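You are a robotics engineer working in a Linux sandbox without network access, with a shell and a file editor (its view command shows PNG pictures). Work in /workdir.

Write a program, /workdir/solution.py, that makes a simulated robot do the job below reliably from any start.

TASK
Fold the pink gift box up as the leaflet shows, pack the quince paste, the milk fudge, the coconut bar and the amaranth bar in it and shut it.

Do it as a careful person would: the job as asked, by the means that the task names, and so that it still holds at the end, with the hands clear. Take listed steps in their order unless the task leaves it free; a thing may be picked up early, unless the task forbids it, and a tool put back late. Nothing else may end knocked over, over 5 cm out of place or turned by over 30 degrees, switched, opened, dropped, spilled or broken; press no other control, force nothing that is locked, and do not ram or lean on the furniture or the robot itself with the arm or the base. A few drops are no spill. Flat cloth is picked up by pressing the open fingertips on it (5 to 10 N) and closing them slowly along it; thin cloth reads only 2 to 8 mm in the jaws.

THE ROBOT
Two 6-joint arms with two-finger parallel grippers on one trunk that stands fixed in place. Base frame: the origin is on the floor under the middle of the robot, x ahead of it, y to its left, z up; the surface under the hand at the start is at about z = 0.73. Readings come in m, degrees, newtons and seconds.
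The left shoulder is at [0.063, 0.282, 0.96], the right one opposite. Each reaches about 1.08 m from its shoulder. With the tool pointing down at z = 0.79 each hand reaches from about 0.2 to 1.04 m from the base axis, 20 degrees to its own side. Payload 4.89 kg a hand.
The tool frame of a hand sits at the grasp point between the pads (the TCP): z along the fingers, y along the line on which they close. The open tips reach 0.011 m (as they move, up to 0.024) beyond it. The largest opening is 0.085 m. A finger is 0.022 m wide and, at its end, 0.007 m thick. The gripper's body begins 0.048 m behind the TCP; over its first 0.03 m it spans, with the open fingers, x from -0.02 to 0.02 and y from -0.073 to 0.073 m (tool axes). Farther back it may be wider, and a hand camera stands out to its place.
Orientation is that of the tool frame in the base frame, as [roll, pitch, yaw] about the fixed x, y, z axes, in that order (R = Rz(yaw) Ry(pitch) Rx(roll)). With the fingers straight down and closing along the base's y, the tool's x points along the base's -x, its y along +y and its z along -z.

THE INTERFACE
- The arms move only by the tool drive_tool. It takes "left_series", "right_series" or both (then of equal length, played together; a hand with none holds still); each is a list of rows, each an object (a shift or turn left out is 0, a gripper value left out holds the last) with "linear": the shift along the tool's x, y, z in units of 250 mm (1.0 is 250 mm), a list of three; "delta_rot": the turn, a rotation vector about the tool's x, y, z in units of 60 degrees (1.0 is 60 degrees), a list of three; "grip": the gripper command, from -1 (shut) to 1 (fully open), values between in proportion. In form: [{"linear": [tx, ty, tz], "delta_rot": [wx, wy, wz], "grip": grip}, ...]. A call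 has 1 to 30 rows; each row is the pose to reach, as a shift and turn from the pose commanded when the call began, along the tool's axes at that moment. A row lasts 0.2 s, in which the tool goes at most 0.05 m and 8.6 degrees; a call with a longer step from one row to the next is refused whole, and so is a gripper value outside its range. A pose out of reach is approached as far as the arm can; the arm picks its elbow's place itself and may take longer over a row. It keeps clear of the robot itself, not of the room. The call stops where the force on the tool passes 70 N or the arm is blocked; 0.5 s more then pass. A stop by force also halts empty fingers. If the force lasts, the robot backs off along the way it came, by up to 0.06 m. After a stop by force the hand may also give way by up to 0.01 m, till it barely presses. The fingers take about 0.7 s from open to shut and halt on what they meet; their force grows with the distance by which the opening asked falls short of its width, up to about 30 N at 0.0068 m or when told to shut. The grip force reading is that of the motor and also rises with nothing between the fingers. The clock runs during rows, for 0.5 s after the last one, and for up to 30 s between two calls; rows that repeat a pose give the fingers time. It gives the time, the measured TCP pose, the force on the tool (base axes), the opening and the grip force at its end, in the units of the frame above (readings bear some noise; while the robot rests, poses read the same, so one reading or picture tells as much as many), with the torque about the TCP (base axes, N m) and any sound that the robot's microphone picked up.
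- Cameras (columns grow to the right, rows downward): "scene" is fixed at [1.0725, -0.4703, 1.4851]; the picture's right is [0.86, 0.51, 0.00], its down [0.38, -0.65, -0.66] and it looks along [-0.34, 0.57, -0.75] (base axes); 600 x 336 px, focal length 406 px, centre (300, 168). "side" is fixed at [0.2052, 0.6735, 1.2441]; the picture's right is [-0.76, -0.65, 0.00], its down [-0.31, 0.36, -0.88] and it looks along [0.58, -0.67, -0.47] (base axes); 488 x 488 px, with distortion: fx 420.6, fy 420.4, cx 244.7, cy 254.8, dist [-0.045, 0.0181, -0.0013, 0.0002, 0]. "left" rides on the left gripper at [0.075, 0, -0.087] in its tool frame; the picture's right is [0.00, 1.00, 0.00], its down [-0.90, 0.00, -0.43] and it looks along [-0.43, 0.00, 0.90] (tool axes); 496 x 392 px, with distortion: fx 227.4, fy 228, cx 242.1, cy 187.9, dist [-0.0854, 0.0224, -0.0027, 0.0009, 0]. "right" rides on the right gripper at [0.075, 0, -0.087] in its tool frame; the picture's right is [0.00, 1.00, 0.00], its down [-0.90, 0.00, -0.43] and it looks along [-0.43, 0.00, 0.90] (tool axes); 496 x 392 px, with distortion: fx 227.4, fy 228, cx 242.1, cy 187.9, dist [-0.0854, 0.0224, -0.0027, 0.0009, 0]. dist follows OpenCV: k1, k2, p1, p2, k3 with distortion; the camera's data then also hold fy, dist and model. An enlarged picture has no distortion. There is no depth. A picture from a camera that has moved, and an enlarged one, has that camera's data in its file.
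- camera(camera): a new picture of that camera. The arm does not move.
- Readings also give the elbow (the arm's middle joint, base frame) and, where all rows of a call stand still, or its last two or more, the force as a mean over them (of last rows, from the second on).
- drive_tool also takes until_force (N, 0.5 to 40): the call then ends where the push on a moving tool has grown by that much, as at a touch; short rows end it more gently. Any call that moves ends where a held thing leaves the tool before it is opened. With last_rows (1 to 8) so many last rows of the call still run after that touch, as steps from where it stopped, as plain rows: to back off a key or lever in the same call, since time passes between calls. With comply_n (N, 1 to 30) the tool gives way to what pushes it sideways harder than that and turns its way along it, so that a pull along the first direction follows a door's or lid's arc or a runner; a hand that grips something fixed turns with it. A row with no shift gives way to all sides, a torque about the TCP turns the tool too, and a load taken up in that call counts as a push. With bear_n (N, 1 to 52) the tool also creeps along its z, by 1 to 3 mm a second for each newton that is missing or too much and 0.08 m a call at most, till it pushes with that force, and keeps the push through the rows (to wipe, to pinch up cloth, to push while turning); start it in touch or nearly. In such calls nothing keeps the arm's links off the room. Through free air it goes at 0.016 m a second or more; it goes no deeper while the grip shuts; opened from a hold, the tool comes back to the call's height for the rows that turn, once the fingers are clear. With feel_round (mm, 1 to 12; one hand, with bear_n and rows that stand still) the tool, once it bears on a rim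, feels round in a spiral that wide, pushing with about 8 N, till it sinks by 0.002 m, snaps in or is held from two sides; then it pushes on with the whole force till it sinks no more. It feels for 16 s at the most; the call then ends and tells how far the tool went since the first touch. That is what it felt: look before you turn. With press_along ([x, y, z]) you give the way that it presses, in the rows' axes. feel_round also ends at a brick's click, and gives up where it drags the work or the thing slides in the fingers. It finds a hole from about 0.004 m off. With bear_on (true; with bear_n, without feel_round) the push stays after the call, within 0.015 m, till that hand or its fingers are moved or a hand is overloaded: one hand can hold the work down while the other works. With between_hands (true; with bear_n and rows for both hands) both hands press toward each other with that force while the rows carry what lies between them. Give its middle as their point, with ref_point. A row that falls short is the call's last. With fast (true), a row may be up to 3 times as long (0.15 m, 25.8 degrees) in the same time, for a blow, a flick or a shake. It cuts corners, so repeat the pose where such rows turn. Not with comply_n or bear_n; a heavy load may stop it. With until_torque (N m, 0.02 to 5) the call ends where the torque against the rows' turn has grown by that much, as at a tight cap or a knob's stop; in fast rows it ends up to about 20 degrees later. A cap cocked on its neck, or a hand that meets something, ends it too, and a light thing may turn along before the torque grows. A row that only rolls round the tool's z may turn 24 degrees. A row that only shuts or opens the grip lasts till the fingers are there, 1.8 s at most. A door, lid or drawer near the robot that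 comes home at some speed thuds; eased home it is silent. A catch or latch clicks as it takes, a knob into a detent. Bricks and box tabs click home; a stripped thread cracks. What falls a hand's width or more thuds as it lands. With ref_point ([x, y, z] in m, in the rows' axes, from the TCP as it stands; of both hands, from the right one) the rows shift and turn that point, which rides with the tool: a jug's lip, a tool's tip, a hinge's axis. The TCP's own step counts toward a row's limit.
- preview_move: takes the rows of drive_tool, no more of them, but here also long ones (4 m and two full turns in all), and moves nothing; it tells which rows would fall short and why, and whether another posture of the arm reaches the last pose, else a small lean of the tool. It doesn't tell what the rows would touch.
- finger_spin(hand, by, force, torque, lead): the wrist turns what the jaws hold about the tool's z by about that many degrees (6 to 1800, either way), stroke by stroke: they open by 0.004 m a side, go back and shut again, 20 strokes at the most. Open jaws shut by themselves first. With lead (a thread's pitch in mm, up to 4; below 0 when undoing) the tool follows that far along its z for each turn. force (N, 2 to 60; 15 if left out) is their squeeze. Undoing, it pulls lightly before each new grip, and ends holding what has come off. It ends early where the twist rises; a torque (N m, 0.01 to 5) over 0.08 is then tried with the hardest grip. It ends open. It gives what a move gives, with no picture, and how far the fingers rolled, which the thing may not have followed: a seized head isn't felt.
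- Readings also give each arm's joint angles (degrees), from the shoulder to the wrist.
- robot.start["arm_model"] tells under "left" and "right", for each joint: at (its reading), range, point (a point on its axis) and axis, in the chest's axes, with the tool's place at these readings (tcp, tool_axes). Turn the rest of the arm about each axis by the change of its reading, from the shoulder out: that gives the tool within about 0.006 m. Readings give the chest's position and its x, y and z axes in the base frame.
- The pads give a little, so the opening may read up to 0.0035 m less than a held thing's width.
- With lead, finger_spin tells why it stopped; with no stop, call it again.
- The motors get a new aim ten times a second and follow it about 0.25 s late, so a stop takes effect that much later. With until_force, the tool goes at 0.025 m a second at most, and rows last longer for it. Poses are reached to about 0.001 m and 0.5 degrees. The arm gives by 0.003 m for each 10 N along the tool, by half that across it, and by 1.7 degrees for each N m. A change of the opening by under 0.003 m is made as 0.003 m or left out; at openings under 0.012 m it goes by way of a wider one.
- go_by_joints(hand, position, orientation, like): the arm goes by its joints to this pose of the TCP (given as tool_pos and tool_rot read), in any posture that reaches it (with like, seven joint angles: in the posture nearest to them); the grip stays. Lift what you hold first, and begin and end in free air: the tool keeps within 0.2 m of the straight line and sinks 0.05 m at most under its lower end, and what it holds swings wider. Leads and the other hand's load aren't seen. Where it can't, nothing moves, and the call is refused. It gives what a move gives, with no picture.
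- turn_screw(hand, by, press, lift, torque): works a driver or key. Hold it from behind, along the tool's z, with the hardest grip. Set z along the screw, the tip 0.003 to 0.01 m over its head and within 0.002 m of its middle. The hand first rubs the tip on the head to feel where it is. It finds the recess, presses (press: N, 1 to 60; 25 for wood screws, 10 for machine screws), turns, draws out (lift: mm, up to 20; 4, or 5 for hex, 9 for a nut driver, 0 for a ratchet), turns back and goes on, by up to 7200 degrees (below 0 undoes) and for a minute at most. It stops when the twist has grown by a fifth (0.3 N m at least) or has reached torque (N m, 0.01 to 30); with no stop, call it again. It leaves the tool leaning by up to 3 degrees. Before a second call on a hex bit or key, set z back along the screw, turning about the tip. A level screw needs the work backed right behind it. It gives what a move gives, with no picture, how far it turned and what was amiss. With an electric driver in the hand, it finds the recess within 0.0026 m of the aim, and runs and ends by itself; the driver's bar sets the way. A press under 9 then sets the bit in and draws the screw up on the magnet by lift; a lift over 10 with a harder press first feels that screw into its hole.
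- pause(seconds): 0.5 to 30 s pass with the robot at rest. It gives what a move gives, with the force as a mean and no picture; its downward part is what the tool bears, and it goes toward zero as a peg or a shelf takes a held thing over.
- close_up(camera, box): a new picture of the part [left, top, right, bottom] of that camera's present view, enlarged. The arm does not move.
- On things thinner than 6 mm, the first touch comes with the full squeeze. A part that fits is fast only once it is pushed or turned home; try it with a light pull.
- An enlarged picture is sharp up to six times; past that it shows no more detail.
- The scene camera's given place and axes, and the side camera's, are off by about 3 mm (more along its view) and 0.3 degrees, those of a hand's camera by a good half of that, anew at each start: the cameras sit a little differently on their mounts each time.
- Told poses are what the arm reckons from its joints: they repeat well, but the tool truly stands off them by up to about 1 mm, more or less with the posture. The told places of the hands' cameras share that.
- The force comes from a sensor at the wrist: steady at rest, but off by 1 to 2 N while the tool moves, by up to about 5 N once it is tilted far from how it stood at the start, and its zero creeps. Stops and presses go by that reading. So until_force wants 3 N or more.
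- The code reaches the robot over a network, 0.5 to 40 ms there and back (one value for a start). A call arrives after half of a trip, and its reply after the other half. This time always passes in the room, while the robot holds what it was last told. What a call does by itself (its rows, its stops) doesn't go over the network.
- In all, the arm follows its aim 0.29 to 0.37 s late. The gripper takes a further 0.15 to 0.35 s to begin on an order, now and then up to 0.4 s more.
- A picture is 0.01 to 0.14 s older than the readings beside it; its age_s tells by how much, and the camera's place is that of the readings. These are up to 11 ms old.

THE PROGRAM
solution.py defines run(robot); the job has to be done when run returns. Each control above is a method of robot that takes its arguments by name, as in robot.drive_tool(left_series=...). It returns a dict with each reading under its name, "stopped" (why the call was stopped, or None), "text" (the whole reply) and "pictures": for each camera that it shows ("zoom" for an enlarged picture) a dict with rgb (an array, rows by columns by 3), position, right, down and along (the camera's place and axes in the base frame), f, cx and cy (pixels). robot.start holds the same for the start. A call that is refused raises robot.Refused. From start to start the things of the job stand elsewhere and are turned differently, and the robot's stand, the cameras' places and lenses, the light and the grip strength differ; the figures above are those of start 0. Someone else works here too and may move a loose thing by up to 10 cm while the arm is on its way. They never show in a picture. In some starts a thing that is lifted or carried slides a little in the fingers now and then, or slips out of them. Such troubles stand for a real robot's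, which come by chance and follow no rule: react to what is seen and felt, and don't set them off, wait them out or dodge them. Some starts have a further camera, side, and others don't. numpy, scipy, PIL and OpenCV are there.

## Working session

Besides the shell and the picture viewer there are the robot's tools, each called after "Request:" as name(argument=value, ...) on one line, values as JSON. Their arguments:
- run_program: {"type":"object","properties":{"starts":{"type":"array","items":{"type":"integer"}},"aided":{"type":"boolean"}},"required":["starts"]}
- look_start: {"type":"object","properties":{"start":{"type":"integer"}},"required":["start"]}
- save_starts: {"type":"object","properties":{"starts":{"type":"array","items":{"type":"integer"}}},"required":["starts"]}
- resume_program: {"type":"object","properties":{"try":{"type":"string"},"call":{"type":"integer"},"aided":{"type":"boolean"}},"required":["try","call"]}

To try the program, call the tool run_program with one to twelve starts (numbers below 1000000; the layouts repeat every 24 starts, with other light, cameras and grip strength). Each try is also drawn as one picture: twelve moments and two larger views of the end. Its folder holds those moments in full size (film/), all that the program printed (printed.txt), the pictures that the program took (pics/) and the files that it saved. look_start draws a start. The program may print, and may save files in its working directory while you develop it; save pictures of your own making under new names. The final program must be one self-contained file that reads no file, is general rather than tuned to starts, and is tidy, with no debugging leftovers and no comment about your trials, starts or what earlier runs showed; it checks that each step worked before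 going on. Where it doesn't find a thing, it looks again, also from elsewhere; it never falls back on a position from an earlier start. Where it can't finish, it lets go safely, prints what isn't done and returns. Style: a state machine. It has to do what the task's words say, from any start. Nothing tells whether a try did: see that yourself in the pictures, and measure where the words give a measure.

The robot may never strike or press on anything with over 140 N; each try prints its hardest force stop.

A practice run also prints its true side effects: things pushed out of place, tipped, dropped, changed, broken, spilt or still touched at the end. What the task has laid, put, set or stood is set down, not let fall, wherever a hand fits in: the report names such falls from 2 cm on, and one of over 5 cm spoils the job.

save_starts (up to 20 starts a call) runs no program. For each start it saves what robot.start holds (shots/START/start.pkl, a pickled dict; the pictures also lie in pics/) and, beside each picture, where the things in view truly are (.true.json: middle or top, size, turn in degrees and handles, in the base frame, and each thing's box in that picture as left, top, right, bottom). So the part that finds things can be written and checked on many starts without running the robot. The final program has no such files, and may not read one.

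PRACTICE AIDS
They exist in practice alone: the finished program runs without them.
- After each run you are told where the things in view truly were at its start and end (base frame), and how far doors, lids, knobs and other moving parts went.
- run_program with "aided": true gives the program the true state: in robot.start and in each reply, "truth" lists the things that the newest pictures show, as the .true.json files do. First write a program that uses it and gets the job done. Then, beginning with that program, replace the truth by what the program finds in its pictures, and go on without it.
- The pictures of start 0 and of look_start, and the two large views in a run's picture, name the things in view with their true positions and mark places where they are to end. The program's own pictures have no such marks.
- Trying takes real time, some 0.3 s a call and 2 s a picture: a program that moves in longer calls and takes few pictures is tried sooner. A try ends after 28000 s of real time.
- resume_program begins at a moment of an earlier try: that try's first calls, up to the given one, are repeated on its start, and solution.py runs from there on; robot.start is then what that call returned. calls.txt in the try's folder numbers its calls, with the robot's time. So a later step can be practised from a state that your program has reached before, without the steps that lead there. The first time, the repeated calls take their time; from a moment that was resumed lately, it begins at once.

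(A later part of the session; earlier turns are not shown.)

View /workdir/tmp/a.png

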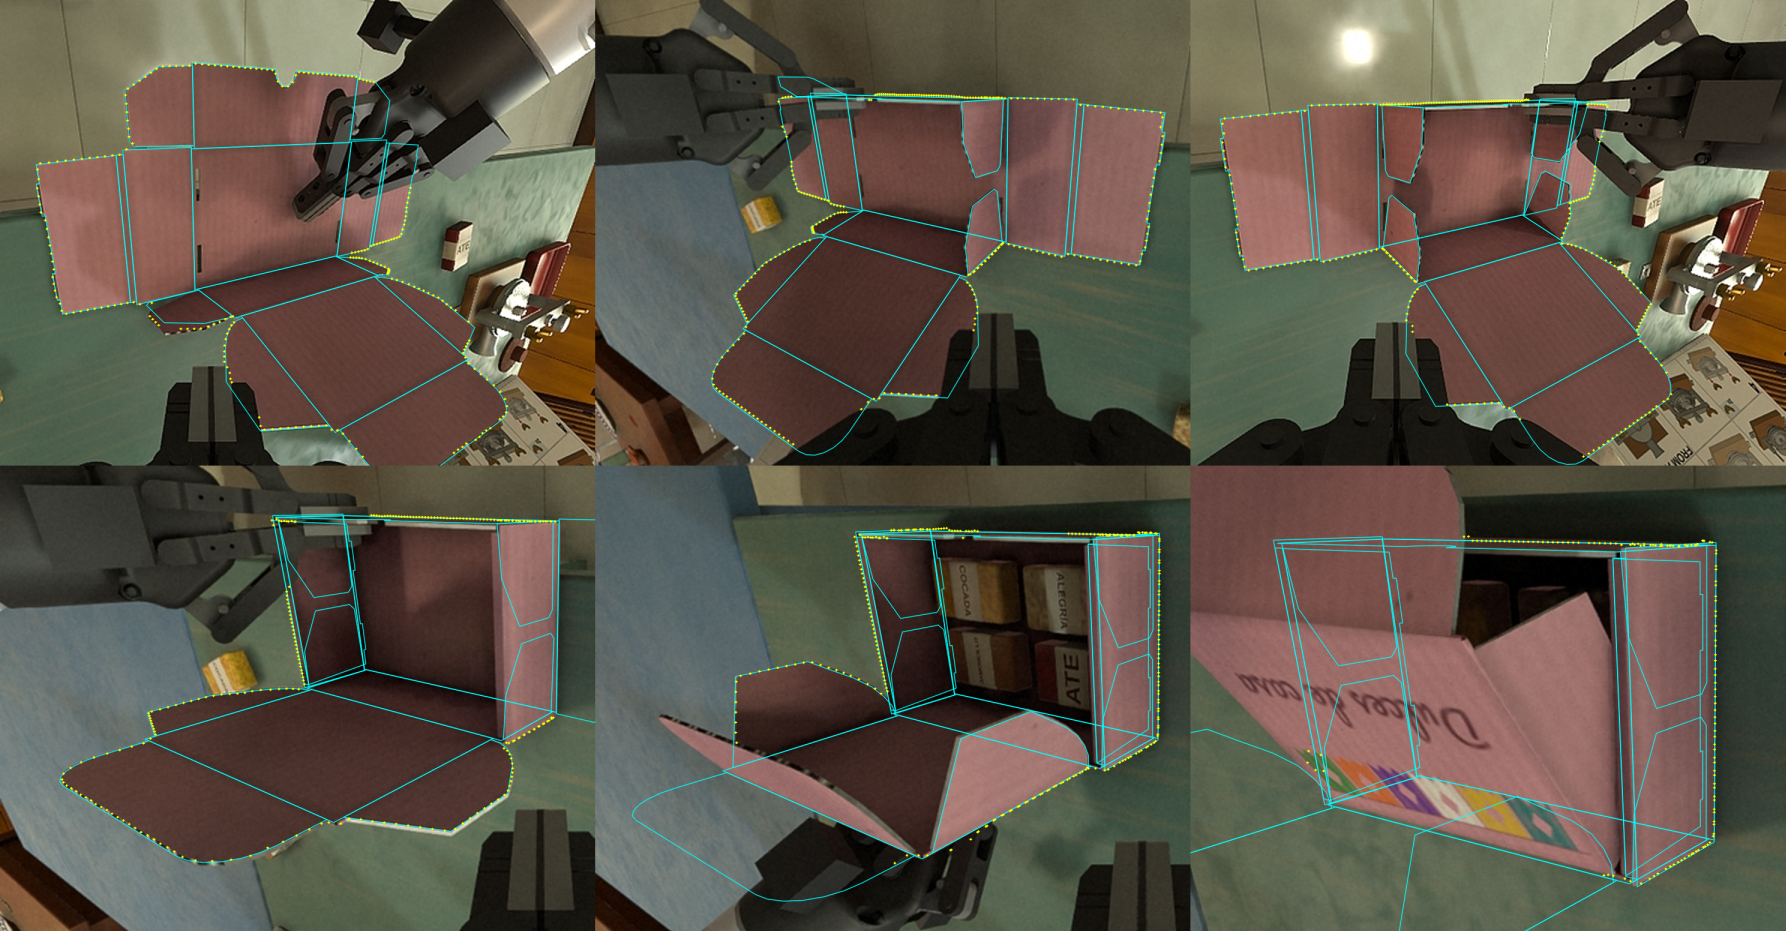

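```bash
cd /workdir; ls; wc -l src/*.py; cat src/a_core.py src/b_card.py
```

```text
__pycache__
dev
pics
runs
shots
solution.py
src
start0
tmp
  215 src/a_core.py
   71 src/b_card.py
  188 src/c_vision.py
  128 src/d_scene.py
  258 src/e_folds.py
  153 src/f_moves.py
  322 src/g_job.py
 1335 total
import math
import re
from collections import Counter
from enum import Enum, auto
from itertools import permutations

import cv2
import numpy as np
from scipy.spatial.transform import Rotation

HANDS = ("left", "right")
OPENING = 85.0
UP = np.array([0.0, 0.0, 1.0])
DOWN = -UP
TABLE_HEIGHT = 0.73
ARM_REACH = 0.905


class Setback(Exception):
    """A step could not be carried out."""


class Slip(Setback):
    """What a hand was carrying has left it."""


def sin(degrees):
    return math.sin(math.radians(degrees))


def cos(degrees):
    return math.cos(math.radians(degrees))


def unit(vector):
    vector = np.asarray(vector, float)
    return vector / np.linalg.norm(vector)


def turn(axis, degrees):
    return Rotation.from_rotvec(unit(axis) * math.radians(degrees)).as_matrix()


def heading(degrees):
    return np.array([cos(degrees), sin(degrees), 0.0])


def wrapped(degrees, period=360.0):
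    return (degrees + period / 2) % period - period / 2


def attitude(tilt, toward, camera):
    """Tool axes: fingers down, camera at azimuth `camera`, then leant by `tilt` toward azimuth `toward`."""
    x = heading(camera)
    return turn(heading(toward + 90), tilt) @ np.column_stack([x, np.cross(DOWN, x), DOWN])


def tip_reach(width):
    """How far (mm) the fingertips stand out beyond the TCP at an opening."""
    return math.sqrt(58.0 ** 2 - (width / 2 - 5) ** 2) - 33.7


def tip_corners(axes, width):
    """The outer corners of the fingertips, from the middle between them."""
    half = width / 2 + 6.5
    return np.array([(x, y, 0.0) for x in (-11, 11) for y in (-half, half)]) @ axes.T


class Arms:
    """Drives the hands through waypoints (position in m, axes, opening in mm or None) of the base frame."""

    def __init__(self, robot):
        self.robot = robot
        self.reading = robot.start
        self.aim = {hand: self.pose(hand) for hand in HANDS}
        self.shoulders = {hand: np.add(self.reading["chest position"], self.reading["arm_model"][hand]["point"][0])
                          for hand in HANDS}

    def pose(self, hand):
        angles = self.reading[hand + "_tool_rot"]
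        return np.array(self.reading[hand + "_tool_pos"], float), Rotation.from_euler("xyz", angles, True).as_matrix()

    def force(self, hand):
        return np.array(self.reading[hand + "_ft_force"], float)

    def width(self, hand):
        return self.reading[hand + "_gripper_width"] * 1000

    def squeeze(self, hand):
        return self.reading[hand + "_grip_force"]

    def settle(self, *hands):
        """In free air the measured pose is the commanded one."""
        for hand in hands:
            self.aim[hand] = self.pose(hand)

    def _steps(self, hand, way, stride, swing):
        position, axes = self.aim[hand]
        steps = []
        for goal, goal_axes, width in way:
            rotation = Rotation.from_matrix(axes.T @ goal_axes).as_rotvec()
            need = max(np.linalg.norm(goal - position) * 1000 / stride, math.degrees(np.linalg.norm(rotation)) / swing)
            count = max(1, math.ceil(need - 1e-9))
            for share in np.arange(1, count + 1) / count:
                steps.append((position + (goal - position) * share,
                              axes @ Rotation.from_rotvec(rotation * share).as_matrix(), width))
            position, axes = goal, goal_axes
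        return steps

    def _rows(self, hand, steps):
        position, axes = self.aim[hand]
        rows = []
        for goal, goal_axes, width in steps:
            row = {"linear": (axes.T @ (goal - position) / 0.25).tolist(),
                   "delta_rot": (Rotation.from_matrix(axes.T @ goal_axes).as_rotvec(degrees=True) / 60).tolist()}
            if width is not None:
                row["grip"] = float(np.clip(2 * width / OPENING - 1, -1, 1))
            rows.append(row)
        return rows

    def move(self, ways, stride=45.0, swing=8.0, carrying=False, **options):
        """Plays one way for each hand named, in rows of at most `stride` mm and `swing` degrees."""
        steps = {hand: self._steps(hand, way, stride, swing) for hand, way in ways.items()}
        length = max(map(len, steps.values()))
        for series in steps.values():
            series += [series[-1]] * (length - len(series))
        for first in range(0, length, 30):
            part = {hand: series[first:first + 30] for hand, series in steps.items()}
            rows = {hand + "_series": self._rows(hand, series) for hand, series in part.items()}
            self.reading = self.robot.drive_tool(**rows, **options)
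            stopped = self.reading["stopped"]
            if stopped:
                self.settle(*ways)
                if "left the tool" not in stopped:
                    raise Setback(stopped)
                if carrying:
                    raise Slip(stopped)
                row = first + int(re.search(r"row (\d+)", self.reading["text"])[1]) - 1
                return self.move({hand: series[row:] for hand, series in steps.items()}, stride, swing, **options)
            for hand, series in part.items():
                self.aim[hand] = series[-1][:2]

    def fly(self, ways, **options):
        """A move that ends in free air."""
        self.move(ways, **options)
        self.settle(*ways)
        for hand, way in ways.items():
            if np.linalg.norm(self.aim[hand][0] - way[-1][0]) > 0.01:
                raise Setback(f"the {hand} hand fell short")

    def stretch(self, hand, waypoint):
        """How far (m) a waypoint takes the wrist from the shoulder."""
        return np.linalg.norm(waypoint[0] - 0.24 * waypoint[1][..., 2] - self.shoulders[hand], axis=-1)

    def bear(self, hand, newtons, stay=False):
        """Presses the hand straight down on what is just under it."""
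        position, axes = self.aim[hand]
        options = {"bear_on": True} if stay else {}
        self.move({hand: [(position, axes, None)] * 8}, bear_n=newtons, press_along=(axes.T @ DOWN).tolist(), **options)
        self.settle(hand)

    def lift_off(self, *hands):
        """Takes the hands off what they press on."""
        self.settle(*hands)
        self.move({hand: [self.raised(hand, 22)] for hand in hands}, stride=8)
        self.settle(*hands)

    def grip(self, hand, width):
        self.move({hand: [(*self.aim[hand], width)]})

    def wait(self, seconds):
        self.reading = self.robot.pause(seconds=seconds)

    def raised(self, hand, mm, width=None):
        position, axes = self.aim[hand]
        return position + UP * mm / 1000, axes, width


class BoxFrame:
    """The box's own frame, in mm: X to its right, Y toward its lid, Z up from the table.

    With side = -1 everything is mirrored, so that one description serves both hands."""

    def __init__(self, origin, yaw, side=1):
        self.origin, self.yaw, self.side = np.asarray(origin, float), yaw, side
        self.axes = turn(UP, yaw) @ np.diag([side, 1.0, 1.0])
        self.worker, self.holder = HANDS[::-1] if side > 0 else HANDS

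    def facing(self, side):
        return BoxFrame(self.origin, self.yaw, side)

    def mirror(self):
        return self.facing(-self.side)

    def to_base(self, point):
        return self.origin + np.asarray(point, float) @ self.axes.T / 1000

    def from_base(self, point):
        return (np.asarray(point, float) - self.origin) @ self.axes * 1000

    def tips(self, point, lean, width=0.0):
        """The waypoint that puts the middle between the fingertips at a point."""
        axes = self.axes @ attitude(*lean) @ np.diag([1.0, self.side, 1.0])
        return self.to_base(point) - axes[:, 2] * tip_reach(width) / 1000, axes, width

    def corner(self, point, lean, push=DOWN, width=0.0):
        """The waypoint that puts at a point the corner or edge of the fingertips that leads along `push`."""
        corners = tip_corners(attitude(*lean), width)
        lead = corners @ unit(push)
        return self.tips(np.asarray(point, float) - corners[lead > lead.max() - 0.3].mean(0), lean, width)

    def touching(self, point, lean, push, width=0.0):
        """The waypoint at which the fingertips, centred over a point of a face, just touch it along `push`."""
        push = unit(push)
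        return self.tips(np.asarray(point, float) - push * (tip_corners(attitude(*lean), width) @ push).max(), lean, width)


# The blank, in the box's frame. Each panel: the panel it hangs on, a point of its hinge, the way it
# points from there when flat, and its outline. All hinges read 0 degrees when flat and 90 when shut.
CARD = 1.6
HALF_WIDTH, HALF_DEPTH, WALL, LID, FLAP = 83.4, 53.4, 52.4, 104.5, 46.4
RIM = CARD / 2 + WALL


def rectangle(x0, x1, y0, y1):
    return [(x0, y0), (x1, y0), (x1, y1), (x0, y1)]


def arc(x, y, radius, first, last):
    return [(x + radius * cos(angle), y + radius * sin(angle)) for angle in np.linspace(first, last, 7)]


def mirrored(outline, x=1, y=1):
    return [(x * point[0], y * point[1]) for point in outline]


def blank_panels():
    panels = {
        "base": (None, (0, 0), (0, 1), rectangle(-85.85, 85.85, -53.4, 53.4)),
        "front wall": ("base", (0, -53.4), (0, -1),
                       [(-83.4, -53.4), (-83.4, -105.7), *arc(0, -105.7, 11, 180, 0), (83.4, -105.7), (83.4, -53.4)]),
        "back wall": ("base", (0, 53.4), (0, 1), rectangle(-83.4, 83.4, 53.4, 105.8)),
        "lid": ("back wall", (0, 105.8), (0, 1), rectangle(-77.8, 77.8, 105.8, 210.3)),
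        "flap": ("lid", (0, 210.3), (0, 1),
                 [(73.6, 210.3), *arc(49.6, 232.7, 24, 0, 90), *arc(-49.6, 232.7, 24, 90, 180), (-73.6, 210.3)])}
    ear = [(83.4, 55.5), (129, 56), (132.7, 59.7), (132.7, 88), (108, 102), (83.4, 104)]
    inner = [(142.65, 51.3), (192.8, 48.2), (192.8, 37.5), (194.6, 37.5), (194.6, 18.5), (192.8, 18.5)]
    wing = [(77.8, 107.8), (85, 108.8), (92, 112.7), (99.5, 119), (107, 128.5), (114, 140), (121.5, 152),
            (121.5, 189.5), (77.8, 205.5)]
    for side, hand in ((-1, "left"), (1, "right")):
        for name, parent, hinge, outline in (
                ("front ear", "front wall", 83.4, mirrored(ear, y=-1)), ("back ear", "back wall", 83.4, ear),
                ("outer wall", "base", 85.85, rectangle(85.85, 137.8, -54.3, 54.3)),
                ("wall top", hand + " outer wall", 137.8, rectangle(137.8, 142.65, -51.5, 51.5)),
                ("inner wall", hand + " wall top", 142.65, inner + mirrored(inner[::-1], y=-1)),
                ("wing", "lid", 77.8, wing)):
            panels[f"{hand} {name}"] = (parent, (side * hinge, 0), (side, 0), mirrored(outline, x=side))
    return panels


def edge_points(outline, spacing=5.0):
    """Points along an outline, and the way out of it at each."""
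    corners = np.array([(x, y, 0.0) for x, y in outline])
    following = np.roll(corners, -1, 0)
    sense = np.sign(np.cross(corners, following)[:, 2].sum())
    points, outward = [], []
    for first, last in zip(corners, following):
        count = round(np.linalg.norm(last - first) / spacing)
        points += [first + (last - first) * (step + 0.5) / count for step in range(count)]
        outward += [sense * unit(np.cross(last - first, UP))] * count
    return np.array(points), np.array(outward)


PANELS = blank_panels()
OUTLINES = {name: np.array([(x, y, 0.0) for x, y in panel[3]]) for name, panel in PANELS.items()}
EDGES = {name: edge_points(panel[3]) for name, panel in PANELS.items()}


def folded(box, angles, parts):
    """Where points given on the flat panels are in the base frame, with the hinges at these angles."""
    places = {None: (np.eye(3), UP * CARD / 2)}
    for name, (parent, hinge, outward, _) in PANELS.items():
        rotation, shift = places[parent]
        fold, pivot = turn((outward[1], -outward[0], 0), angles.get(name, 0.0)), np.array([*hinge, 0.0])
        places[name] = rotation @ fold, shift + rotation @ (pivot - fold @ pivot)
    return {name: box.facing(1).to_base(points @ places[name][0].T + places[name][1]) for name, points in parts.items()}
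```

```bash
cd /workdir; cat src/c_vision.py src/d_scene.py
```

```text
DARK = 3.5


class View:
    """An enlarged picture from a hand's camera. Its channels: redness, yellowness and brightness, all logarithmic."""

    def __init__(self, hand, picture, mount=np.zeros(6)):
        self.hand, self.mount = hand, mount
        self.position = np.array(picture["position"], float)
        self.axes = np.column_stack([picture["right"], picture["down"], picture["along"]]).astype(float)
        self.focal, self.centre = picture["f"], np.array([picture["cx"], picture["cy"]]) - 0.5
        red, green, blue = cv2.split(np.log(cv2.GaussianBlur(np.float32(picture["rgb"]), (0, 0), 0.7) + 10))
        self.colour = cv2.merge([red - green, (red + green) / 2 - blue, (red + green + blue) / 3])

    def project(self, points, mount=None):
        """Pixels of base-frame points. `mount` corrects the camera's place (mm) and aim (degrees)."""
        mount = self.mount if mount is None else mount
        seen = (points - self.position) @ self.axes - mount[:3] / 1000
        seen = seen + np.cross(seen, np.radians(mount[3:]))
        return self.centre + self.focal * seen[..., :2] / np.maximum(seen[..., 2:], 1e-3)

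    def read(self, pixels):
        """The colours at an array (rows, columns, 2) of pixels; NaN outside the picture."""
        return cv2.remap(self.colour, np.float32(np.clip(pixels, -9, 9999)), None, cv2.INTER_LINEAR,
                         borderValue=(math.nan,) * 3)


class Eyes:
    """Takes pictures with the hands' cameras, enlarged round what matters."""

    def __init__(self, arms):
        self.arms = arms
        self.mounts = {hand: np.zeros(6) for hand in HANDS}
        self.whole = {hand: (View(hand, arms.robot.camera(camera=hand)["pictures"][hand]), *arms.pose(hand)) for hand in HANDS}

    def look(self, points, *hands):
        self.arms.wait(0.5)
        views = []
        for hand in hands:
            whole, first, first_axes = self.whole[hand]
            position, axes = self.arms.pose(hand)
            pixels = whole.project(first + (points - position) @ axes @ first_axes.T)
            frame = np.clip([pixels.min(0) - 12, pixels.max(0) + 12], 0, whole.colour.shape[1::-1])
            reply = self.arms.robot.close_up(camera=hand, box=np.int32(frame).ravel().tolist())
            views.append(View(hand, reply["pictures"]["zoom"], self.mounts[hand]))
        return views


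class Grid:
    """A level raster in the base frame: rows along x, columns along y."""

    def __init__(self, low, high, step):
        self.low, self.step = np.array(low[:2], float), step
        self.x, self.y = np.meshgrid(np.arange(low[0], high[0], step), np.arange(low[1], high[1], step), indexing="ij")

    def photo(self, view, height):
        return view.read(view.project(np.dstack([self.x, self.y, np.full_like(self.x, height)])))

    def place(self, cell):
        return self.low + np.asarray(cell) * self.step

    def paint(self, outlines):
        """The cells inside any of these base-frame polygons."""
        mask = np.zeros(self.x.shape, np.uint8)
        for outline in outlines:
            cells = (np.asarray(outline)[:, :2] - self.low) / self.step
            cv2.fillPoly(mask, [np.int32(np.round(cells[:, ::-1] * 16))], 1, shift=4)
        return mask > 0

    def gauge(self, mask):
        """A function that tells how near (mm) a set of base-frame points comes to these cells."""
        distance = np.minimum(cv2.distanceTransform(np.uint8(~mask), cv2.DIST_L2, 5), 999) * self.step * 1000

        def nearest(points):
            cells = np.clip(np.int32(np.round((points[..., :2] - self.low) / self.step)), 0, np.array(mask.shape) - 1)
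            return distance[cells[..., 0], cells[..., 1]].min(-1)

        return nearest


def blend(photos):
    """The mean of the photos that show each cell; NaN where none does."""
    photos = np.array(photos)
    count = np.isfinite(photos).sum(0)
    return np.where(count > 0, np.nansum(photos, 0) / np.maximum(count, 1), np.nan).astype(np.float32)


def grown(mask, cells):
    return cv2.distanceTransform(np.uint8(~mask), cv2.DIST_L2, 5) <= cells


def filtered(image, kernel):
    """The mean of an image over a mask centred on each cell."""
    return cv2.filter2D(image, -1, np.float32(kernel / kernel.sum()))


def silhouette(view, box, angles):
    """The panels' outlines as the camera sees them against the table."""
    return [view.position + (outline - view.position) * ((view.position[2] - box.origin[2])
                                                         / np.maximum(view.position[2] - outline[:, 2:], 0.02))
            for outline in folded(box, angles, OUTLINES).values()]


def search_box(views, grid, guess, angles, yaws):
    """The box's rough pose: where its shape is redder than its surroundings by most."""
    photo = blend([grid.photo(view, guess.origin[2]) for view in views])
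    redness = np.float32(np.nan_to_num(np.clip(photo[..., 0] - np.maximum(photo[..., 1] - 0.3, 0), -0.1, 0.25)))
    reach = 70 * grid.step
    stamp = Grid(guess.origin - reach, guess.origin + reach + grid.step / 2, grid.step)
    best = (-math.inf, None)
    for yaw in yaws:
        inside = stamp.paint(silhouette(views[0], BoxFrame(guess.origin, yaw), angles))
        contrast = filtered(redness, inside) - filtered(redness, grown(inside, 6) & ~inside)
        cell = np.unravel_index(contrast.argmax(), contrast.shape)
        if contrast[cell] > best[0]:
            best = contrast[cell], BoxFrame((*grid.place(cell), guess.origin[2]), yaw)
    return best[1]


def outline_marks(view, box, angles, reach):
    """Looks up to `reach` mm across the model's silhouette for the step from pink card to something else.

    Returns which edge points are on the silhouette, which of them were found, their pixels and normals."""
    points, beside = (np.vstack(list(folded(box, angles, {name: edge[0] + out * edge[1] for name, edge in EDGES.items()})
                                     .values())) for out in (0, 1))
    along = np.vstack(list(folded(box, angles, {name: edge[0] + np.cross(edge[1], UP) for name, edge in EDGES.items()})
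                           .values()))
    pixels = view.project(points)
    tangents = view.project(along) - pixels
    tangents /= np.linalg.norm(tangents, axis=1, keepdims=True) + 1e-9
    normals = tangents[:, ::-1] * (1, -1)
    normals *= np.sign(np.sum(normals * (view.project(beside) - pixels), 1, keepdims=True))
    scale = view.focal / np.linalg.norm(points - view.position, axis=1)[:, None, None] / 1000
    covered = np.zeros(view.colour.shape[:2], np.uint8)
    for outline in folded(box, angles, OUTLINES).values():
        cv2.fillPoly(covered, [np.int32(np.clip(view.project(outline), -4000, 4000) * 16)], 1, shift=4)

    def across(offsets, shift=0.0):
        return np.float32(pixels[:, None] + scale * (offsets[:, None] * normals[:, None] + shift * tangents[:, None]))

    cover = cv2.remap(covered, across(np.array([-4.0, 2.5, 5.0])), None, cv2.INTER_NEAREST, borderValue=2)
    on_outline = (cover == (1, 0, 0)).all(1)
    offsets = np.arange(-reach - 3, reach + 3.1, 0.5)
    profile = np.mean([view.read(across(offsets, shift)) for shift in (-1.5, 0, 1.5)], 0)
    smooth = cv2.blur(profile, (5, 1))
    drop = np.nan_to_num(smooth[:, :-6, 0] - smooth[:, 6:, 0])
    drop[~(smooth[:, 6:, 2] > DARK) | ~(smooth[:, :-6, 0] > 0.1) | ~(smooth[:, :-6, 1] < 0.45)] = 0
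    peak = drop.argmax(1)
    weights = np.maximum(drop - drop.max(1, keepdims=True) * 0.6, 0) * (abs(np.arange(drop.shape[1]) - peak[:, None]) < 7)
    found = on_outline & (drop.max(1) > 0.1)
    distance = weights @ offsets[3:-3] / (weights.sum(1) + 1e-9)
    return on_outline, found, pixels + scale[:, 0] * distance[:, None] * normals, normals / scale[:, 0]


def fit_box(views, box, angles, hinges=(), mounts=None, reaches=(14, 7, 4, 3)):
    """Fits the box's pose, the hinges named and, if given, the cameras' mounts to the silhouette in the views.

    Returns the pose, all angles and the share of the silhouette that agrees with them."""
    parts = {name: edge[0] for name, edge in EDGES.items()}
    hands = list(mounts or ())
    start = np.r_[0, 0, 0, [angles[name] for name in hinges], np.zeros(6 * len(hands))]
    spread = np.r_[30, 30, 10, [10] * len(hinges), [1.5, 1.5, 2, 0.2, 0.2, 0.2] * len(hands)]

    def model(values):
        pose = BoxFrame(box.origin + (values[0] / 1000, values[1] / 1000, 0), box.yaw + values[2])
        return pose, {**angles, **dict(zip(hinges, values[3:]))}, dict(zip(hands, values[3 + len(hinges):].reshape(-1, 6)))

    def misses(values, marks):
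        pose, bent, moved = model(values)
        points = np.vstack(list(folded(pose, bent, parts).values()))
        return np.concatenate([np.sum((view.project(points[found], moved.get(view.hand)) - pixels[found]) * normals[found], 1)
                               for view, (_, found, pixels, normals) in zip(views, marks)])

    values = start.copy()
    for reach in reaches:
        marks = [outline_marks(view, *model(values)[:2], reach) for view in views]
        for _ in range(4):
            miss = misses(values, marks)
            slopes = np.array([misses(values + step, marks) - miss for step in np.eye(len(values)) * 0.01]) * 100
            weighted = slopes * 0.3 / (1 + (miss * 4 / reach) ** 2)
            values -= np.linalg.solve(weighted @ slopes.T + np.diag(spread ** -2.0),
                                      weighted @ miss + (values - start) / spread ** 2)
    pose, bent, moved = model(values)
    for hand in hands:
        mounts[hand][:] = moved[hand]
    return pose, bent, np.sum(abs(misses(values, marks)) < 1.8) / max(40, sum(mark[0].sum() for mark in marks))


class Table:
    """The table round the blank: its near edge and where its top is bare."""

    def __init__(self, views, grid, box):
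        self.grid = grid
        card = grown(grid.paint(folded(box, {}, OUTLINES).values()), 4)
        strangeness = np.min([self._strangeness([view for view in views if view.hand == hand], box, card)
                              for hand in HANDS], 0)
        self.edge = self._near_edge(np.where(card, np.nan, strangeness))
        self.behind_edge = self.inland(np.dstack([grid.x, grid.y])) > 0
        bare = strangeness < 0.09
        parts = cv2.connectedComponents(np.uint8(~grown(~grown(bare | card, 3), 3) & self.behind_edge))[1]
        self.bare = parts == np.bincount(parts[card & self.behind_edge]).argmax()

    def _strangeness(self, views, box, card):
        """How far each cell's tint is from that of the table next to the blank. Warm or cool light counts for less."""
        photo = cv2.medianBlur(np.nan_to_num(blend([self.grid.photo(view, box.origin[2]) for view in views]), nan=9.0), 5)
        ring = grown(card, 20) & ~card & (photo[..., 2] < 9)
        if ring.sum() < 500:
            return np.full(card.shape, 9.0)
        redder, yellower, _ = cv2.split(photo - np.median(photo[ring], 0))
        return np.hypot(np.maximum(redder, -0.45 * redder), yellower - 0.7 * redder)

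    def _near_edge(self, strangeness):
        """The line x = slope * y + offset along which the table's colour begins."""
        window = np.lib.stride_tricks.sliding_window_view(np.minimum(strangeness, 0.15), 8, 0)
        step = np.nan_to_num(window[..., :4].mean(-1) - window[..., 4:].mean(-1)) * (strangeness[:-7] < 3)
        rows = np.indices(step.shape)[0]
        best = (-math.inf,)
        for slope in np.arange(-0.2, 0.2, 0.002):
            votes = np.bincount(np.int32(rows - slope * self.grid.y[:-7] / self.grid.step + 200.5).ravel(), step.ravel())
            best = max(best, (votes.max(), slope, self.grid.low[0] + (votes.argmax() - 196.5) * self.grid.step))
        return best[1:]

    def inland(self, points):
        """How far (mm) base-frame points lie behind the near edge."""
        return (points[..., 0] - np.polyval(self.edge, points[..., 1])) * 1000

    def open_ground(self):
        """Where something of a sweet's size has mostly bare table round it."""
        distance = np.hypot(*(np.indices((49, 49)) - 24)) * self.grid.step
        return self.behind_edge & (filtered(np.float32(self.bare | ~self.behind_edge), abs(distance - 0.041) < 0.006) > 0.55)


SWEET_LENGTH, SWEET_WIDTH, SWEET_HEIGHT = 58.0, 34.0, 17.0
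# How much redder and yellower each sweet's ends are than its paper band, in the order of packing.
TINTS = {"quince paste": (0.68, 0.36), "milk fudge": (0.30, 0.42), "coconut bar": (0.21, 0.99), "amaranth bar": (0.12, 0.32)}
SWEET_EDGE = edge_points(rectangle(-29, 29, -17, 17))[0]


class Sweet(BoxFrame):
    """A sweet lying flat: X runs along it."""

    def __init__(self, origin, yaw, score=0.0, tint=None):
        super().__init__(origin, yaw)
        self.score, self.tint = score, tint

    def outline(self):
        return self.to_base(SWEET_EDGE)


def search_sweets(views, grid, yaws, count, allowed=True, near=None):
    """The best matches for a pale band between two warm-coloured ends.

    From close to a place `near`, the sides show as well and make a sweet look broader."""
    photo = np.full((*grid.x.shape, 3), np.nan, np.float32)
    nearest = np.full(grid.x.shape, np.inf)
    for view in views:
        part = grid.photo(view, TABLE_HEIGHT + SWEET_HEIGHT / 2000)
        distance = np.hypot(grid.x - view.position[0], grid.y - view.position[1]) + ~(part[..., 2] > DARK)
        better = np.isfinite(part[..., 0]) & (distance < nearest)
        photo[better], nearest[better] = part[better], distance[better]
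    seen = np.isfinite(nearest) & allowed
    redness, yellowness, brightness = cv2.split(np.nan_to_num(photo))
    warmth = yellowness + 0.15 * redness
    sight = UP if near is None else views[0].position - near
    reach = round(0.052 / grid.step)
    cells = np.dstack(np.indices((2 * reach + 1,) * 2) - reach) * grid.step * 1000
    scores = []
    for yaw in yaws:
        along, across = (cells @ heading(yaw + quarter)[:2] for quarter in (0, 90))
        long, wide = (size / 2 + abs(sight @ heading(yaw + quarter)) / sight[2] * SWEET_HEIGHT / 2
                      for size, quarter in ((SWEET_LENGTH, 0), (SWEET_WIDTH, 90)))

        def share(value, low, high):
            return np.clip(np.minimum(value - low, high - value) / (grid.step * 1000) + 0.5, 0, 1)

        band = share(along, -12, 12) * share(across, -wide, wide)
        pale, dull = filtered(brightness - warmth, band), filtered(warmth, band)
        cues = []
        for way in (1, -1):
            end = share(way * along, 12, long) * share(across, -wide, wide)
            beyond = share(way * along, 12, long + 7) * share(across, -wide - 7, wide + 7) - end
            flank = share(along, -12, 12) * share(way * across, wide, wide + 7)
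            warm = filtered(warmth, end)
            cues += [warm - dull, warm - filtered(warmth, beyond), pale - filtered(brightness - warmth, end),
                     filtered(brightness, band) - filtered(brightness, flank) + 0.1]
        scores.append(np.prod(np.maximum(cues, 0), 0) ** (1 / len(cues)))
    score, angle = np.max(scores, 0) * seen, np.argmax(scores, 0)
    sweets = []
    for _ in range(count):
        cell = np.unravel_index(score.argmax(), score.shape)
        sweet = Sweet((*grid.place(cell), TABLE_HEIGHT), yaws[angle[cell]], score[cell])
        if sweet.score < 0.25:
            break
        ends, band = (grid.paint(sweet.to_base([(x, y, 0) for x, y in rectangle(*span, -12, 12)]) for span in spans)
                      for spans in (((16, 25), (-25, -16)), ((-9, 9),)))
        sweet.tint = (np.nanmedian(photo[ends], 0) - np.nanmedian(photo[band], 0))[:2]
        score[grown(grid.paint([sweet.outline()]), 0.015 / grid.step)] = 0
        sweets.append(sweet)
    return sweets


def confirm_sweet(view, sweet):
    """The exact pose of a sweet that lies about where it is thought to; None if it does not."""
    grid = Grid(sweet.origin - 0.07, sweet.origin + 0.07, 0.001)
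    close = np.hypot(grid.x - sweet.origin[0], grid.y - sweet.origin[1]) < 0.016
    found = search_sweets([view], grid, sweet.yaw + np.arange(-15, 16, 3), 1, close, sweet.origin)
    return found[0] if found else None


def named(sweets, names):
    """Gives each name the sweet whose tint suits it."""
    order = min(permutations(sweets), key=lambda order: sum(np.sum((sweet.tint - TINTS[name]) ** 2)
                                                            for name, sweet in zip(names, order)))
    return dict(zip(names, order))
```

```bash
cd /workdir; cat src/e_folds.py
```

```text
# The motions that fold the card. Each takes the box's frame as its working hand sees it. A crease keeps only
# about three fifths of its bend, so free panels are bent far over and held there while the card sets.
SETTING_TIME = 5
PINCH_LEAN, PINCH_X = (28, 180, 180), -32
FLAP_LEAN, FLAP_X = (14, 180, 180), -22
BACKING_LEAN = (44, 127, 112)
WAY_BEHIND = (((-200, 50, 150), (30, 165, 170)), ((-135, 92, 70), (44, 135, 120)), ((-15, 80, 40), BACKING_LEAN))
# Back wall's angle, lid's angle, place along the lid, X, the hand's lean and its gap from the card.
LID_LIFT = ((10, 7, 121, 61, (52, 5, -90), 10), (18, 14, 121, 61, (52, 8, -90), 10), (27, 21, 121, 60, (52, 15, -90), 9),
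            (36, 28, 120, 59, (52, 25, -90), 7), (45, 35, 118, 58, (52, 38, -90), 4), (55, 42, 115, 58, (52, 50, -90), 0),
            (60, 35, 70, 58, (52, 55, -90), 0), (68, 26, 25, 58, (52, 55, -90), 0), (78, 22, 3, 58, (52, 55, -90), 0))
# A panel's angle and the hand's lean at it.
BACK_EAR_LEANS = ((-20, 52, 45, -105), (0, 52, 30, -118), (20, 52, 15, -118), (40, 51, -3, -118), (60, 45, -20, -112),
                  (80, 38, -25, -105), (120, 38, -30, -105), (160, 34, -40, -95))
WING_LEANS = ((-30, 50, 40, -90), (0, 50, 30, -90), (60, 50, -10, -90), (110, 50, -40, -90), (150, 50, -60, -90))


def lean_at(angle, leans):
    angles, *columns = zip(*leans)
    return [np.interp(angle, angles, column) for column in columns]


def press_base(arms, box, x, y, lean):
    """The holding hand presses the base on the table, and goes on pressing."""
    arms.fly({box.holder: [box.corner((x, y, 22), lean), box.corner((x, y, 6), lean)]})
    arms.bear(box.holder, 25, stay=True)


def behind_lid(box, wall, lid, along, x, lean, gap=0):
    """The waypoint that touches the lid (along > 0) or the back wall from outside, `along` mm from their hinge."""
    angle = wall + lid if along > 0 else wall
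    push = np.array([0, -sin(angle), cos(angle)])
    point = np.array([x, HALF_DEPTH + WALL * cos(wall) + along * cos(angle), CARD / 2 + WALL * sin(wall) + along * sin(angle)])
    return box.corner(point - push * (CARD / 2 + gap), lean, push + (-0.05, 0, 0))


def lift_lid(arms, box):
    """Tips the blank over the table's edge so that a finger gets under the lid, and lifts it with the back wall."""
    tipping, under, upward = (46, -110, -110), (52, 5, -90), (-0.3, 0, 1)
    arms.fly({box.holder: [box.corner((-20, -65, 90), tipping), box.corner((-20, -65, 10), tipping)],
              box.worker: [box.corner((130, 228, 120), under, upward), box.corner((100, 228, 22), under, upward)]})
    arms.move({box.holder: [box.corner((-20, -64, -11), tipping)]}, stride=5)
    arms.fly({box.worker: [box.corner((62, 226, 19), under, upward)]}, stride=20)
    arms.move({box.holder: [box.corner((-20, -65, 10), tipping)]}, stride=8)
    press_base(arms, box, -20, -8, tipping)
    arms.move({box.worker: [behind_lid(box, *station) for station in LID_LIFT]}, stride=30)


def go_behind_lid(arms, box, wall, lid, along):
    arms.fly({box.worker: [box.tips((180, 130, 90), (50, 40, -90)), behind_lid(box, wall, lid, along, 55, (52, 52, -90), 10)]})


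def set_back_wall(arms, box):
    def at(angle, gap=0):
        lean = lean_at(angle, ((100, 52, 55, -90), (105, 52, 55, -85), (145, 42, 55, -45)))
        return behind_lid(box, angle, 0, -8, np.interp(angle, (90, 150), (56, 50)), lean, gap)

    arms.move({box.worker: [at(angle) for angle in (90, 105, 120, 135, 147, 158)]}, stride=30)
    arms.wait(SETTING_TIME)
    arms.fly({box.worker: [at(135), at(115), at(95), at(80, 12), box.tips((140, 115, 95), (45, 40, -90))]}, stride=30)


def set_front_wall(arms, box):
    def at(angle):
        push = np.array([0, sin(angle), cos(angle)])
        point = np.array([35, -HALF_DEPTH - 42 * cos(angle), CARD / 2 + 42 * sin(angle)]) - push * CARD / 2
        return box.corner(point, (np.interp(angle, (90, 150), (35, 12)), -70, -70), push if angle > 40 else (0, 1, 0.3))

    lean = (35, -70, -70)
    arms.fly({box.worker: [box.corner((100, -150, 100), lean), box.corner((35, -125, -25), lean, (0, 1, 0.3))]})
    arms.move({box.worker: [at(angle) for angle in (-35, -20, 0, 15, 30, 45, 60, 75, 90, 105, 120, 135, 146, 156)]}, stride=20)
    arms.wait(SETTING_TIME)
    arms.fly({box.worker: [at(135), at(115), at(95), at(75), box.tips((70, -90, 100), lean)]}, stride=25)


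def pinching(box, x, y, z, lean):
    """The waypoint that shuts the jaws on upright card."""
    return *box.tips((x, y, z), lean, 2)[:2], 0


def pinch_front_wall(arms, box):
    arms.fly({box.holder: [box.tips((PINCH_X + dx, y, z), PINCH_LEAN, 30)
                           for dx, y, z in ((-70, -60, 130), (-19, -56, 66), (0, -56, 30))]})
    arms.move({box.holder: [pinching(box, PINCH_X, -HALF_DEPTH, 30, PINCH_LEAN)] * 3})


def release_front_wall(arms, box):
    arms.grip(box.holder, 24)
    arms.fly({box.holder: [box.tips((PINCH_X - 19, -55, 66), PINCH_LEAN, 24), box.tips((-150, -60, 125), PINCH_LEAN, 24)]})


def slide_box(arms, box):
    """Slides the box, held by its front wall, to this pose."""
    arms.move({box.holder: [pinching(box, PINCH_X, -HALF_DEPTH, 30, PINCH_LEAN)]}, stride=15, swing=4)


def on_ear(box, end, angle, lean, height=7):
    push = np.array([-sin(angle), -end * cos(angle), 0])
    z = height - tip_corners(attitude(*lean), 0)[:, 2].min()
    point = np.array([HALF_WIDTH + 32 * cos(angle), end * (HALF_DEPTH - 32 * sin(angle)), z])
    return box.touching(point - push * CARD / 2, lean, push)


def set_front_ear(arms, box):
    def at(angle, height=7):
        return on_ear(box, -1, angle, (18, angle - 90, -90), height)

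    arms.fly({box.worker: [at(-45, 75), at(-45)]})
    arms.move({box.worker: [at(angle) for angle in np.linspace(-45, 160, 12)]}, stride=30)
    arms.wait(SETTING_TIME)
    arms.fly({box.worker: [at(135), at(110), at(90), at(72), at(72, 80)]}, stride=30)


def set_back_ear(arms, box):
    def at(angle):
        return on_ear(box, 1, angle, lean_at(angle, BACK_EAR_LEANS))

    arms.fly({box.worker: [box.tips((190, 20, 100), (45, 20, -90)), box.tips((170, 95, 30), (52, 45, -105)), at(-40)]})
    arms.move({box.worker: [at(angle) for angle in np.linspace(-40, 160, 14)]}, stride=30)
    arms.wait(SETTING_TIME)
    arms.fly({box.worker: [*map(at, (140, 120, 100, 85, 70)), box.tips((150, 0, 80), (40, -20, -100))]}, stride=30)


def nudge_upright(arms, box, forward):
    """Pushes the lid `forward` degrees, which stands it and the sagged back wall up again."""
    def at(wall, lid, gap=0):
        return behind_lid(box, wall, lid, 25, 55, (52, 50, -90), gap)

    go_behind_lid(arms, box, 75, -20, 25)
    arms.move({box.worker: [at(80, -16), at(92, -12), at(92, forward)]}, stride=8)
    arms.wait(3)
    arms.fly({box.worker: [at(80, -16, 6)]}, stride=8)
    arms.fly({box.worker: [box.tips((180, 130, 90), (50, 40, -90))]})


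def inner_finger(box, point, lean, width):
    """The waypoint that puts at a point the tip of the finger nearer to the box's middle."""
    across = attitude(*lean)[:, 1]
    return box.tips(np.asarray(point) + across * np.sign(across[0]) * (width / 2 + 3.2), lean, width)


def wrap_side_wall(arms, box):
    """Lifts the side from below, lays it over the ears and squeezes the inner wall down beside them."""
    y, upright = -6, (0, 0, -90)

    def lifting(angle):
        radius = np.interp(angle, (0, 60), (104, 92))
        point = (85.85 + radius * cos(angle) + 4 * sin(angle), np.interp(angle, (25, 80), (-43, y)),
                 CARD / 2 + radius * sin(angle) - 4 * cos(angle))
        return inner_finger(box, point, (35, np.interp(angle, (25, 80), (-25, -10)), -90), np.interp(angle, (25, 70), (0, 54)))

    def laying(angle, along=40):
        point = (85.3 - along * sin(angle) + 3 * cos(angle), y, 52.8 + along * cos(angle) + 2 * sin(angle))
        return inner_finger(box, point, lean_at(angle, ((0, 35, -10, -90), (62, 20, 0, -90), (115, 3, 0, -90))), 54)

    arms.fly({box.worker: [inner_finger(box, point, (35, -25, -90), 0) for point in ((210, -62, 70), (205, -62, -13))]})
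    arms.move({box.worker: [lifting(angle) for angle in (-5, 0, 12, 25, 34, 43, 52, 61, 70, 80, 90)]}, stride=20)
    arms.move({box.worker: [laying(angle) for angle in (10, 25, 40, 55, 70, 85)]}, stride=15)
    astride = [box.tips((87.5 - width / 2, y, z), upright, width)
               for width, z in ((46, 26), (40, 22), (34, 16), (28, 10), (22, 8), (22, 8))]
    arms.move({box.worker: [laying(100, 43), laying(112, 46), inner_finger(box, (38, y, 28), upright, 54), *astride]}, stride=6)
    arms.move({box.worker: [(*box.tips((82.5, y, 8), upright, 10)[:2], 0)] * 5})
    thickness = arms.width(box.worker)
    arms.move({box.worker: [box.tips((HALF_WIDTH, y, 8), upright, 14)] * 2})
    arms.fly({box.worker: [box.tips((HALF_WIDTH, y, 62), upright, 14)]}, stride=25)
    return thickness


def press_side_wall(arms, box):
    """Presses on the wall's top to drive its tabs into their slots; tells whether they clicked."""
    upright = (0, 0, -90)
    arms.fly({box.worker: [box.tips((83, -6, 62), upright), box.tips((83, -6, 58), upright)]})
    arms.bear(box.worker, 15)
    clicked = "click" in arms.reading["text"]
    arms.lift_off(box.worker)
    return clicked


def pinch_flap(arms, box):
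    arms.fly({box.holder: [box.tips((FLAP_X + dx, y, z), FLAP_LEAN, 40)
                           for dx, y, z in ((-140, 10, 240), (-13, 55, 228), (0, 55, 172))]})
    arms.move({box.holder: [pinching(box, FLAP_X, 54.5, 172, FLAP_LEAN)] * 3})


def release_flap(arms, box):
    arms.grip(box.holder, 30)
    arms.fly({box.holder: [box.tips((FLAP_X - 13, 55, 228), FLAP_LEAN, 30), box.tips((-180, 10, 230), (25, 180, -130), 30)]})


def set_wing(arms, box):
    def at(angle):
        lean, push = lean_at(angle, WING_LEANS), np.array([-sin(angle), -cos(angle), 0])
        return box.touching(np.array([77.8 + 30 * cos(angle), 54 - 30 * sin(angle), 116]) - push * CARD / 2, lean, push)

    arms.fly({box.worker: [box.tips((190, 20, 150), (45, 20, -90)), box.tips((170, 95, 125), (50, 40, -90)), at(-30)]})
    arms.move({box.worker: [at(angle) for angle in np.linspace(-30, 146, 12)]}, stride=30)
    arms.wait(SETTING_TIME)
    arms.fly({box.worker: [*map(at, (125, 100, 80, 65)), box.tips((170, 0, 130), (45, -10, -90))]}, stride=30)


def back_box(arms, box):
    """The holding hand stands behind the back wall, so that the box cannot slide away."""
    arms.fly({box.holder: [box.tips(*station) for station in WAY_BEHIND]})
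    arms.fly({box.holder: [box.corner((0, 54.6, 36), BACKING_LEAN, (0, -1, 0))]}, stride=15)


def leave_back(arms, box):
    arms.fly({box.holder: [box.tips(*station) for station in WAY_BEHIND[::-1]]})


def set_flap(arms, box):
    """The hand that pinches the flap bends it forward about its crease, easing the lid back, and lets go."""
    position, axes, _ = pinching(box, FLAP_X, 54.5, 172, FLAP_LEAN)
    hinge, crease = box.to_base([(0, 54.5, RIM), (0, 54.5, RIM + LID)])

    def at(angle, width=None, off=0.0):
        bend, ease = (turn(heading(box.yaw), part) for part in (angle, np.interp(angle, (66, 102), (0, -8))))
        return hinge + ease @ (crease - hinge + bend @ (position + UP * off - crease)), ease @ bend @ axes, width

    arms.move({box.holder: [at(angle) for angle in np.linspace(0, 102, 9)]})
    arms.wait(SETTING_TIME)
    arms.move({box.holder: [at(angle) for angle in (90, 78, 66)]})
    arms.grip(box.holder, 30)
    arms.fly({box.holder: [at(66, 30, 0.05)]})


def tuck_flap(arms, box, lid, flap):
    """One finger draws the lid down by the flap; with the other on the lid, it steers the flap in behind the front wall."""
    def at(lid, flap, gap=0.0):
        down_flap, down_lid = np.array([0, -sin(lid + flap), cos(lid + flap)]), np.array([0, sin(lid), -cos(lid)])
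        out = np.array([0, cos(lid + flap), sin(lid + flap)])
        on_flap = 29 * down_flap + out * CARD / 2
        from_lid = on_flap - np.array([0, cos(lid), sin(lid)]) * CARD / 2
        chord = down_lid * (from_lid @ down_lid + math.sqrt(38 ** 2 - np.cross(from_lid, down_lid)[0] ** 2)) - from_lid
        tilt = max(math.degrees(math.atan2(chord[2], chord[1])), 15 - lid / 4, 4)
        across = np.array([0, cos(tilt), sin(tilt)])
        crease = np.array([0, HALF_DEPTH, RIM]) - LID * down_lid
        return box.tips(crease + on_flap + out * (gap + max(0, 6.5 * across @ out)) + 19 * across, (tilt, -90, 0), 38)

    arms.fly({box.worker: [at(lid, flap, 45), at(lid, flap, 8)]})
    drawing = ((3, 68), (15, 74), (30, 84), (45, 96))
    arms.move({box.worker: [at(max(lid, angle), bend) for angle, bend in drawing]}, stride=12)
    steering = ((55, 110), (61, 117), (65, 116), (69, 110))
    arms.move({box.worker: [at(max(lid, angle), bend) for angle, bend in steering]}, stride=5)


def press_lid(arms, box):
    """The back finger takes the lid over and presses it home."""
    def at(lid, tilt):
        out, across = np.array([0, cos(lid), sin(lid)]), np.array([0, cos(tilt), sin(tilt)])
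        point = np.array([0, HALF_DEPTH - 73 * sin(lid), RIM + 73 * cos(lid)])
        return box.tips(point + out * (CARD / 2 + max(0, -6.5 * across @ out)) - 19 * across, (tilt, -90, 0), 38)

    arms.move({box.worker: [at(*station) for station in ((71, 20), (75, 8), (81, -4), (87, -10), (91.5, -12))]}, stride=8)
    arms.wait(SETTING_TIME)
    arms.fly({box.worker: [arms.raised(box.worker, 120)]})
```

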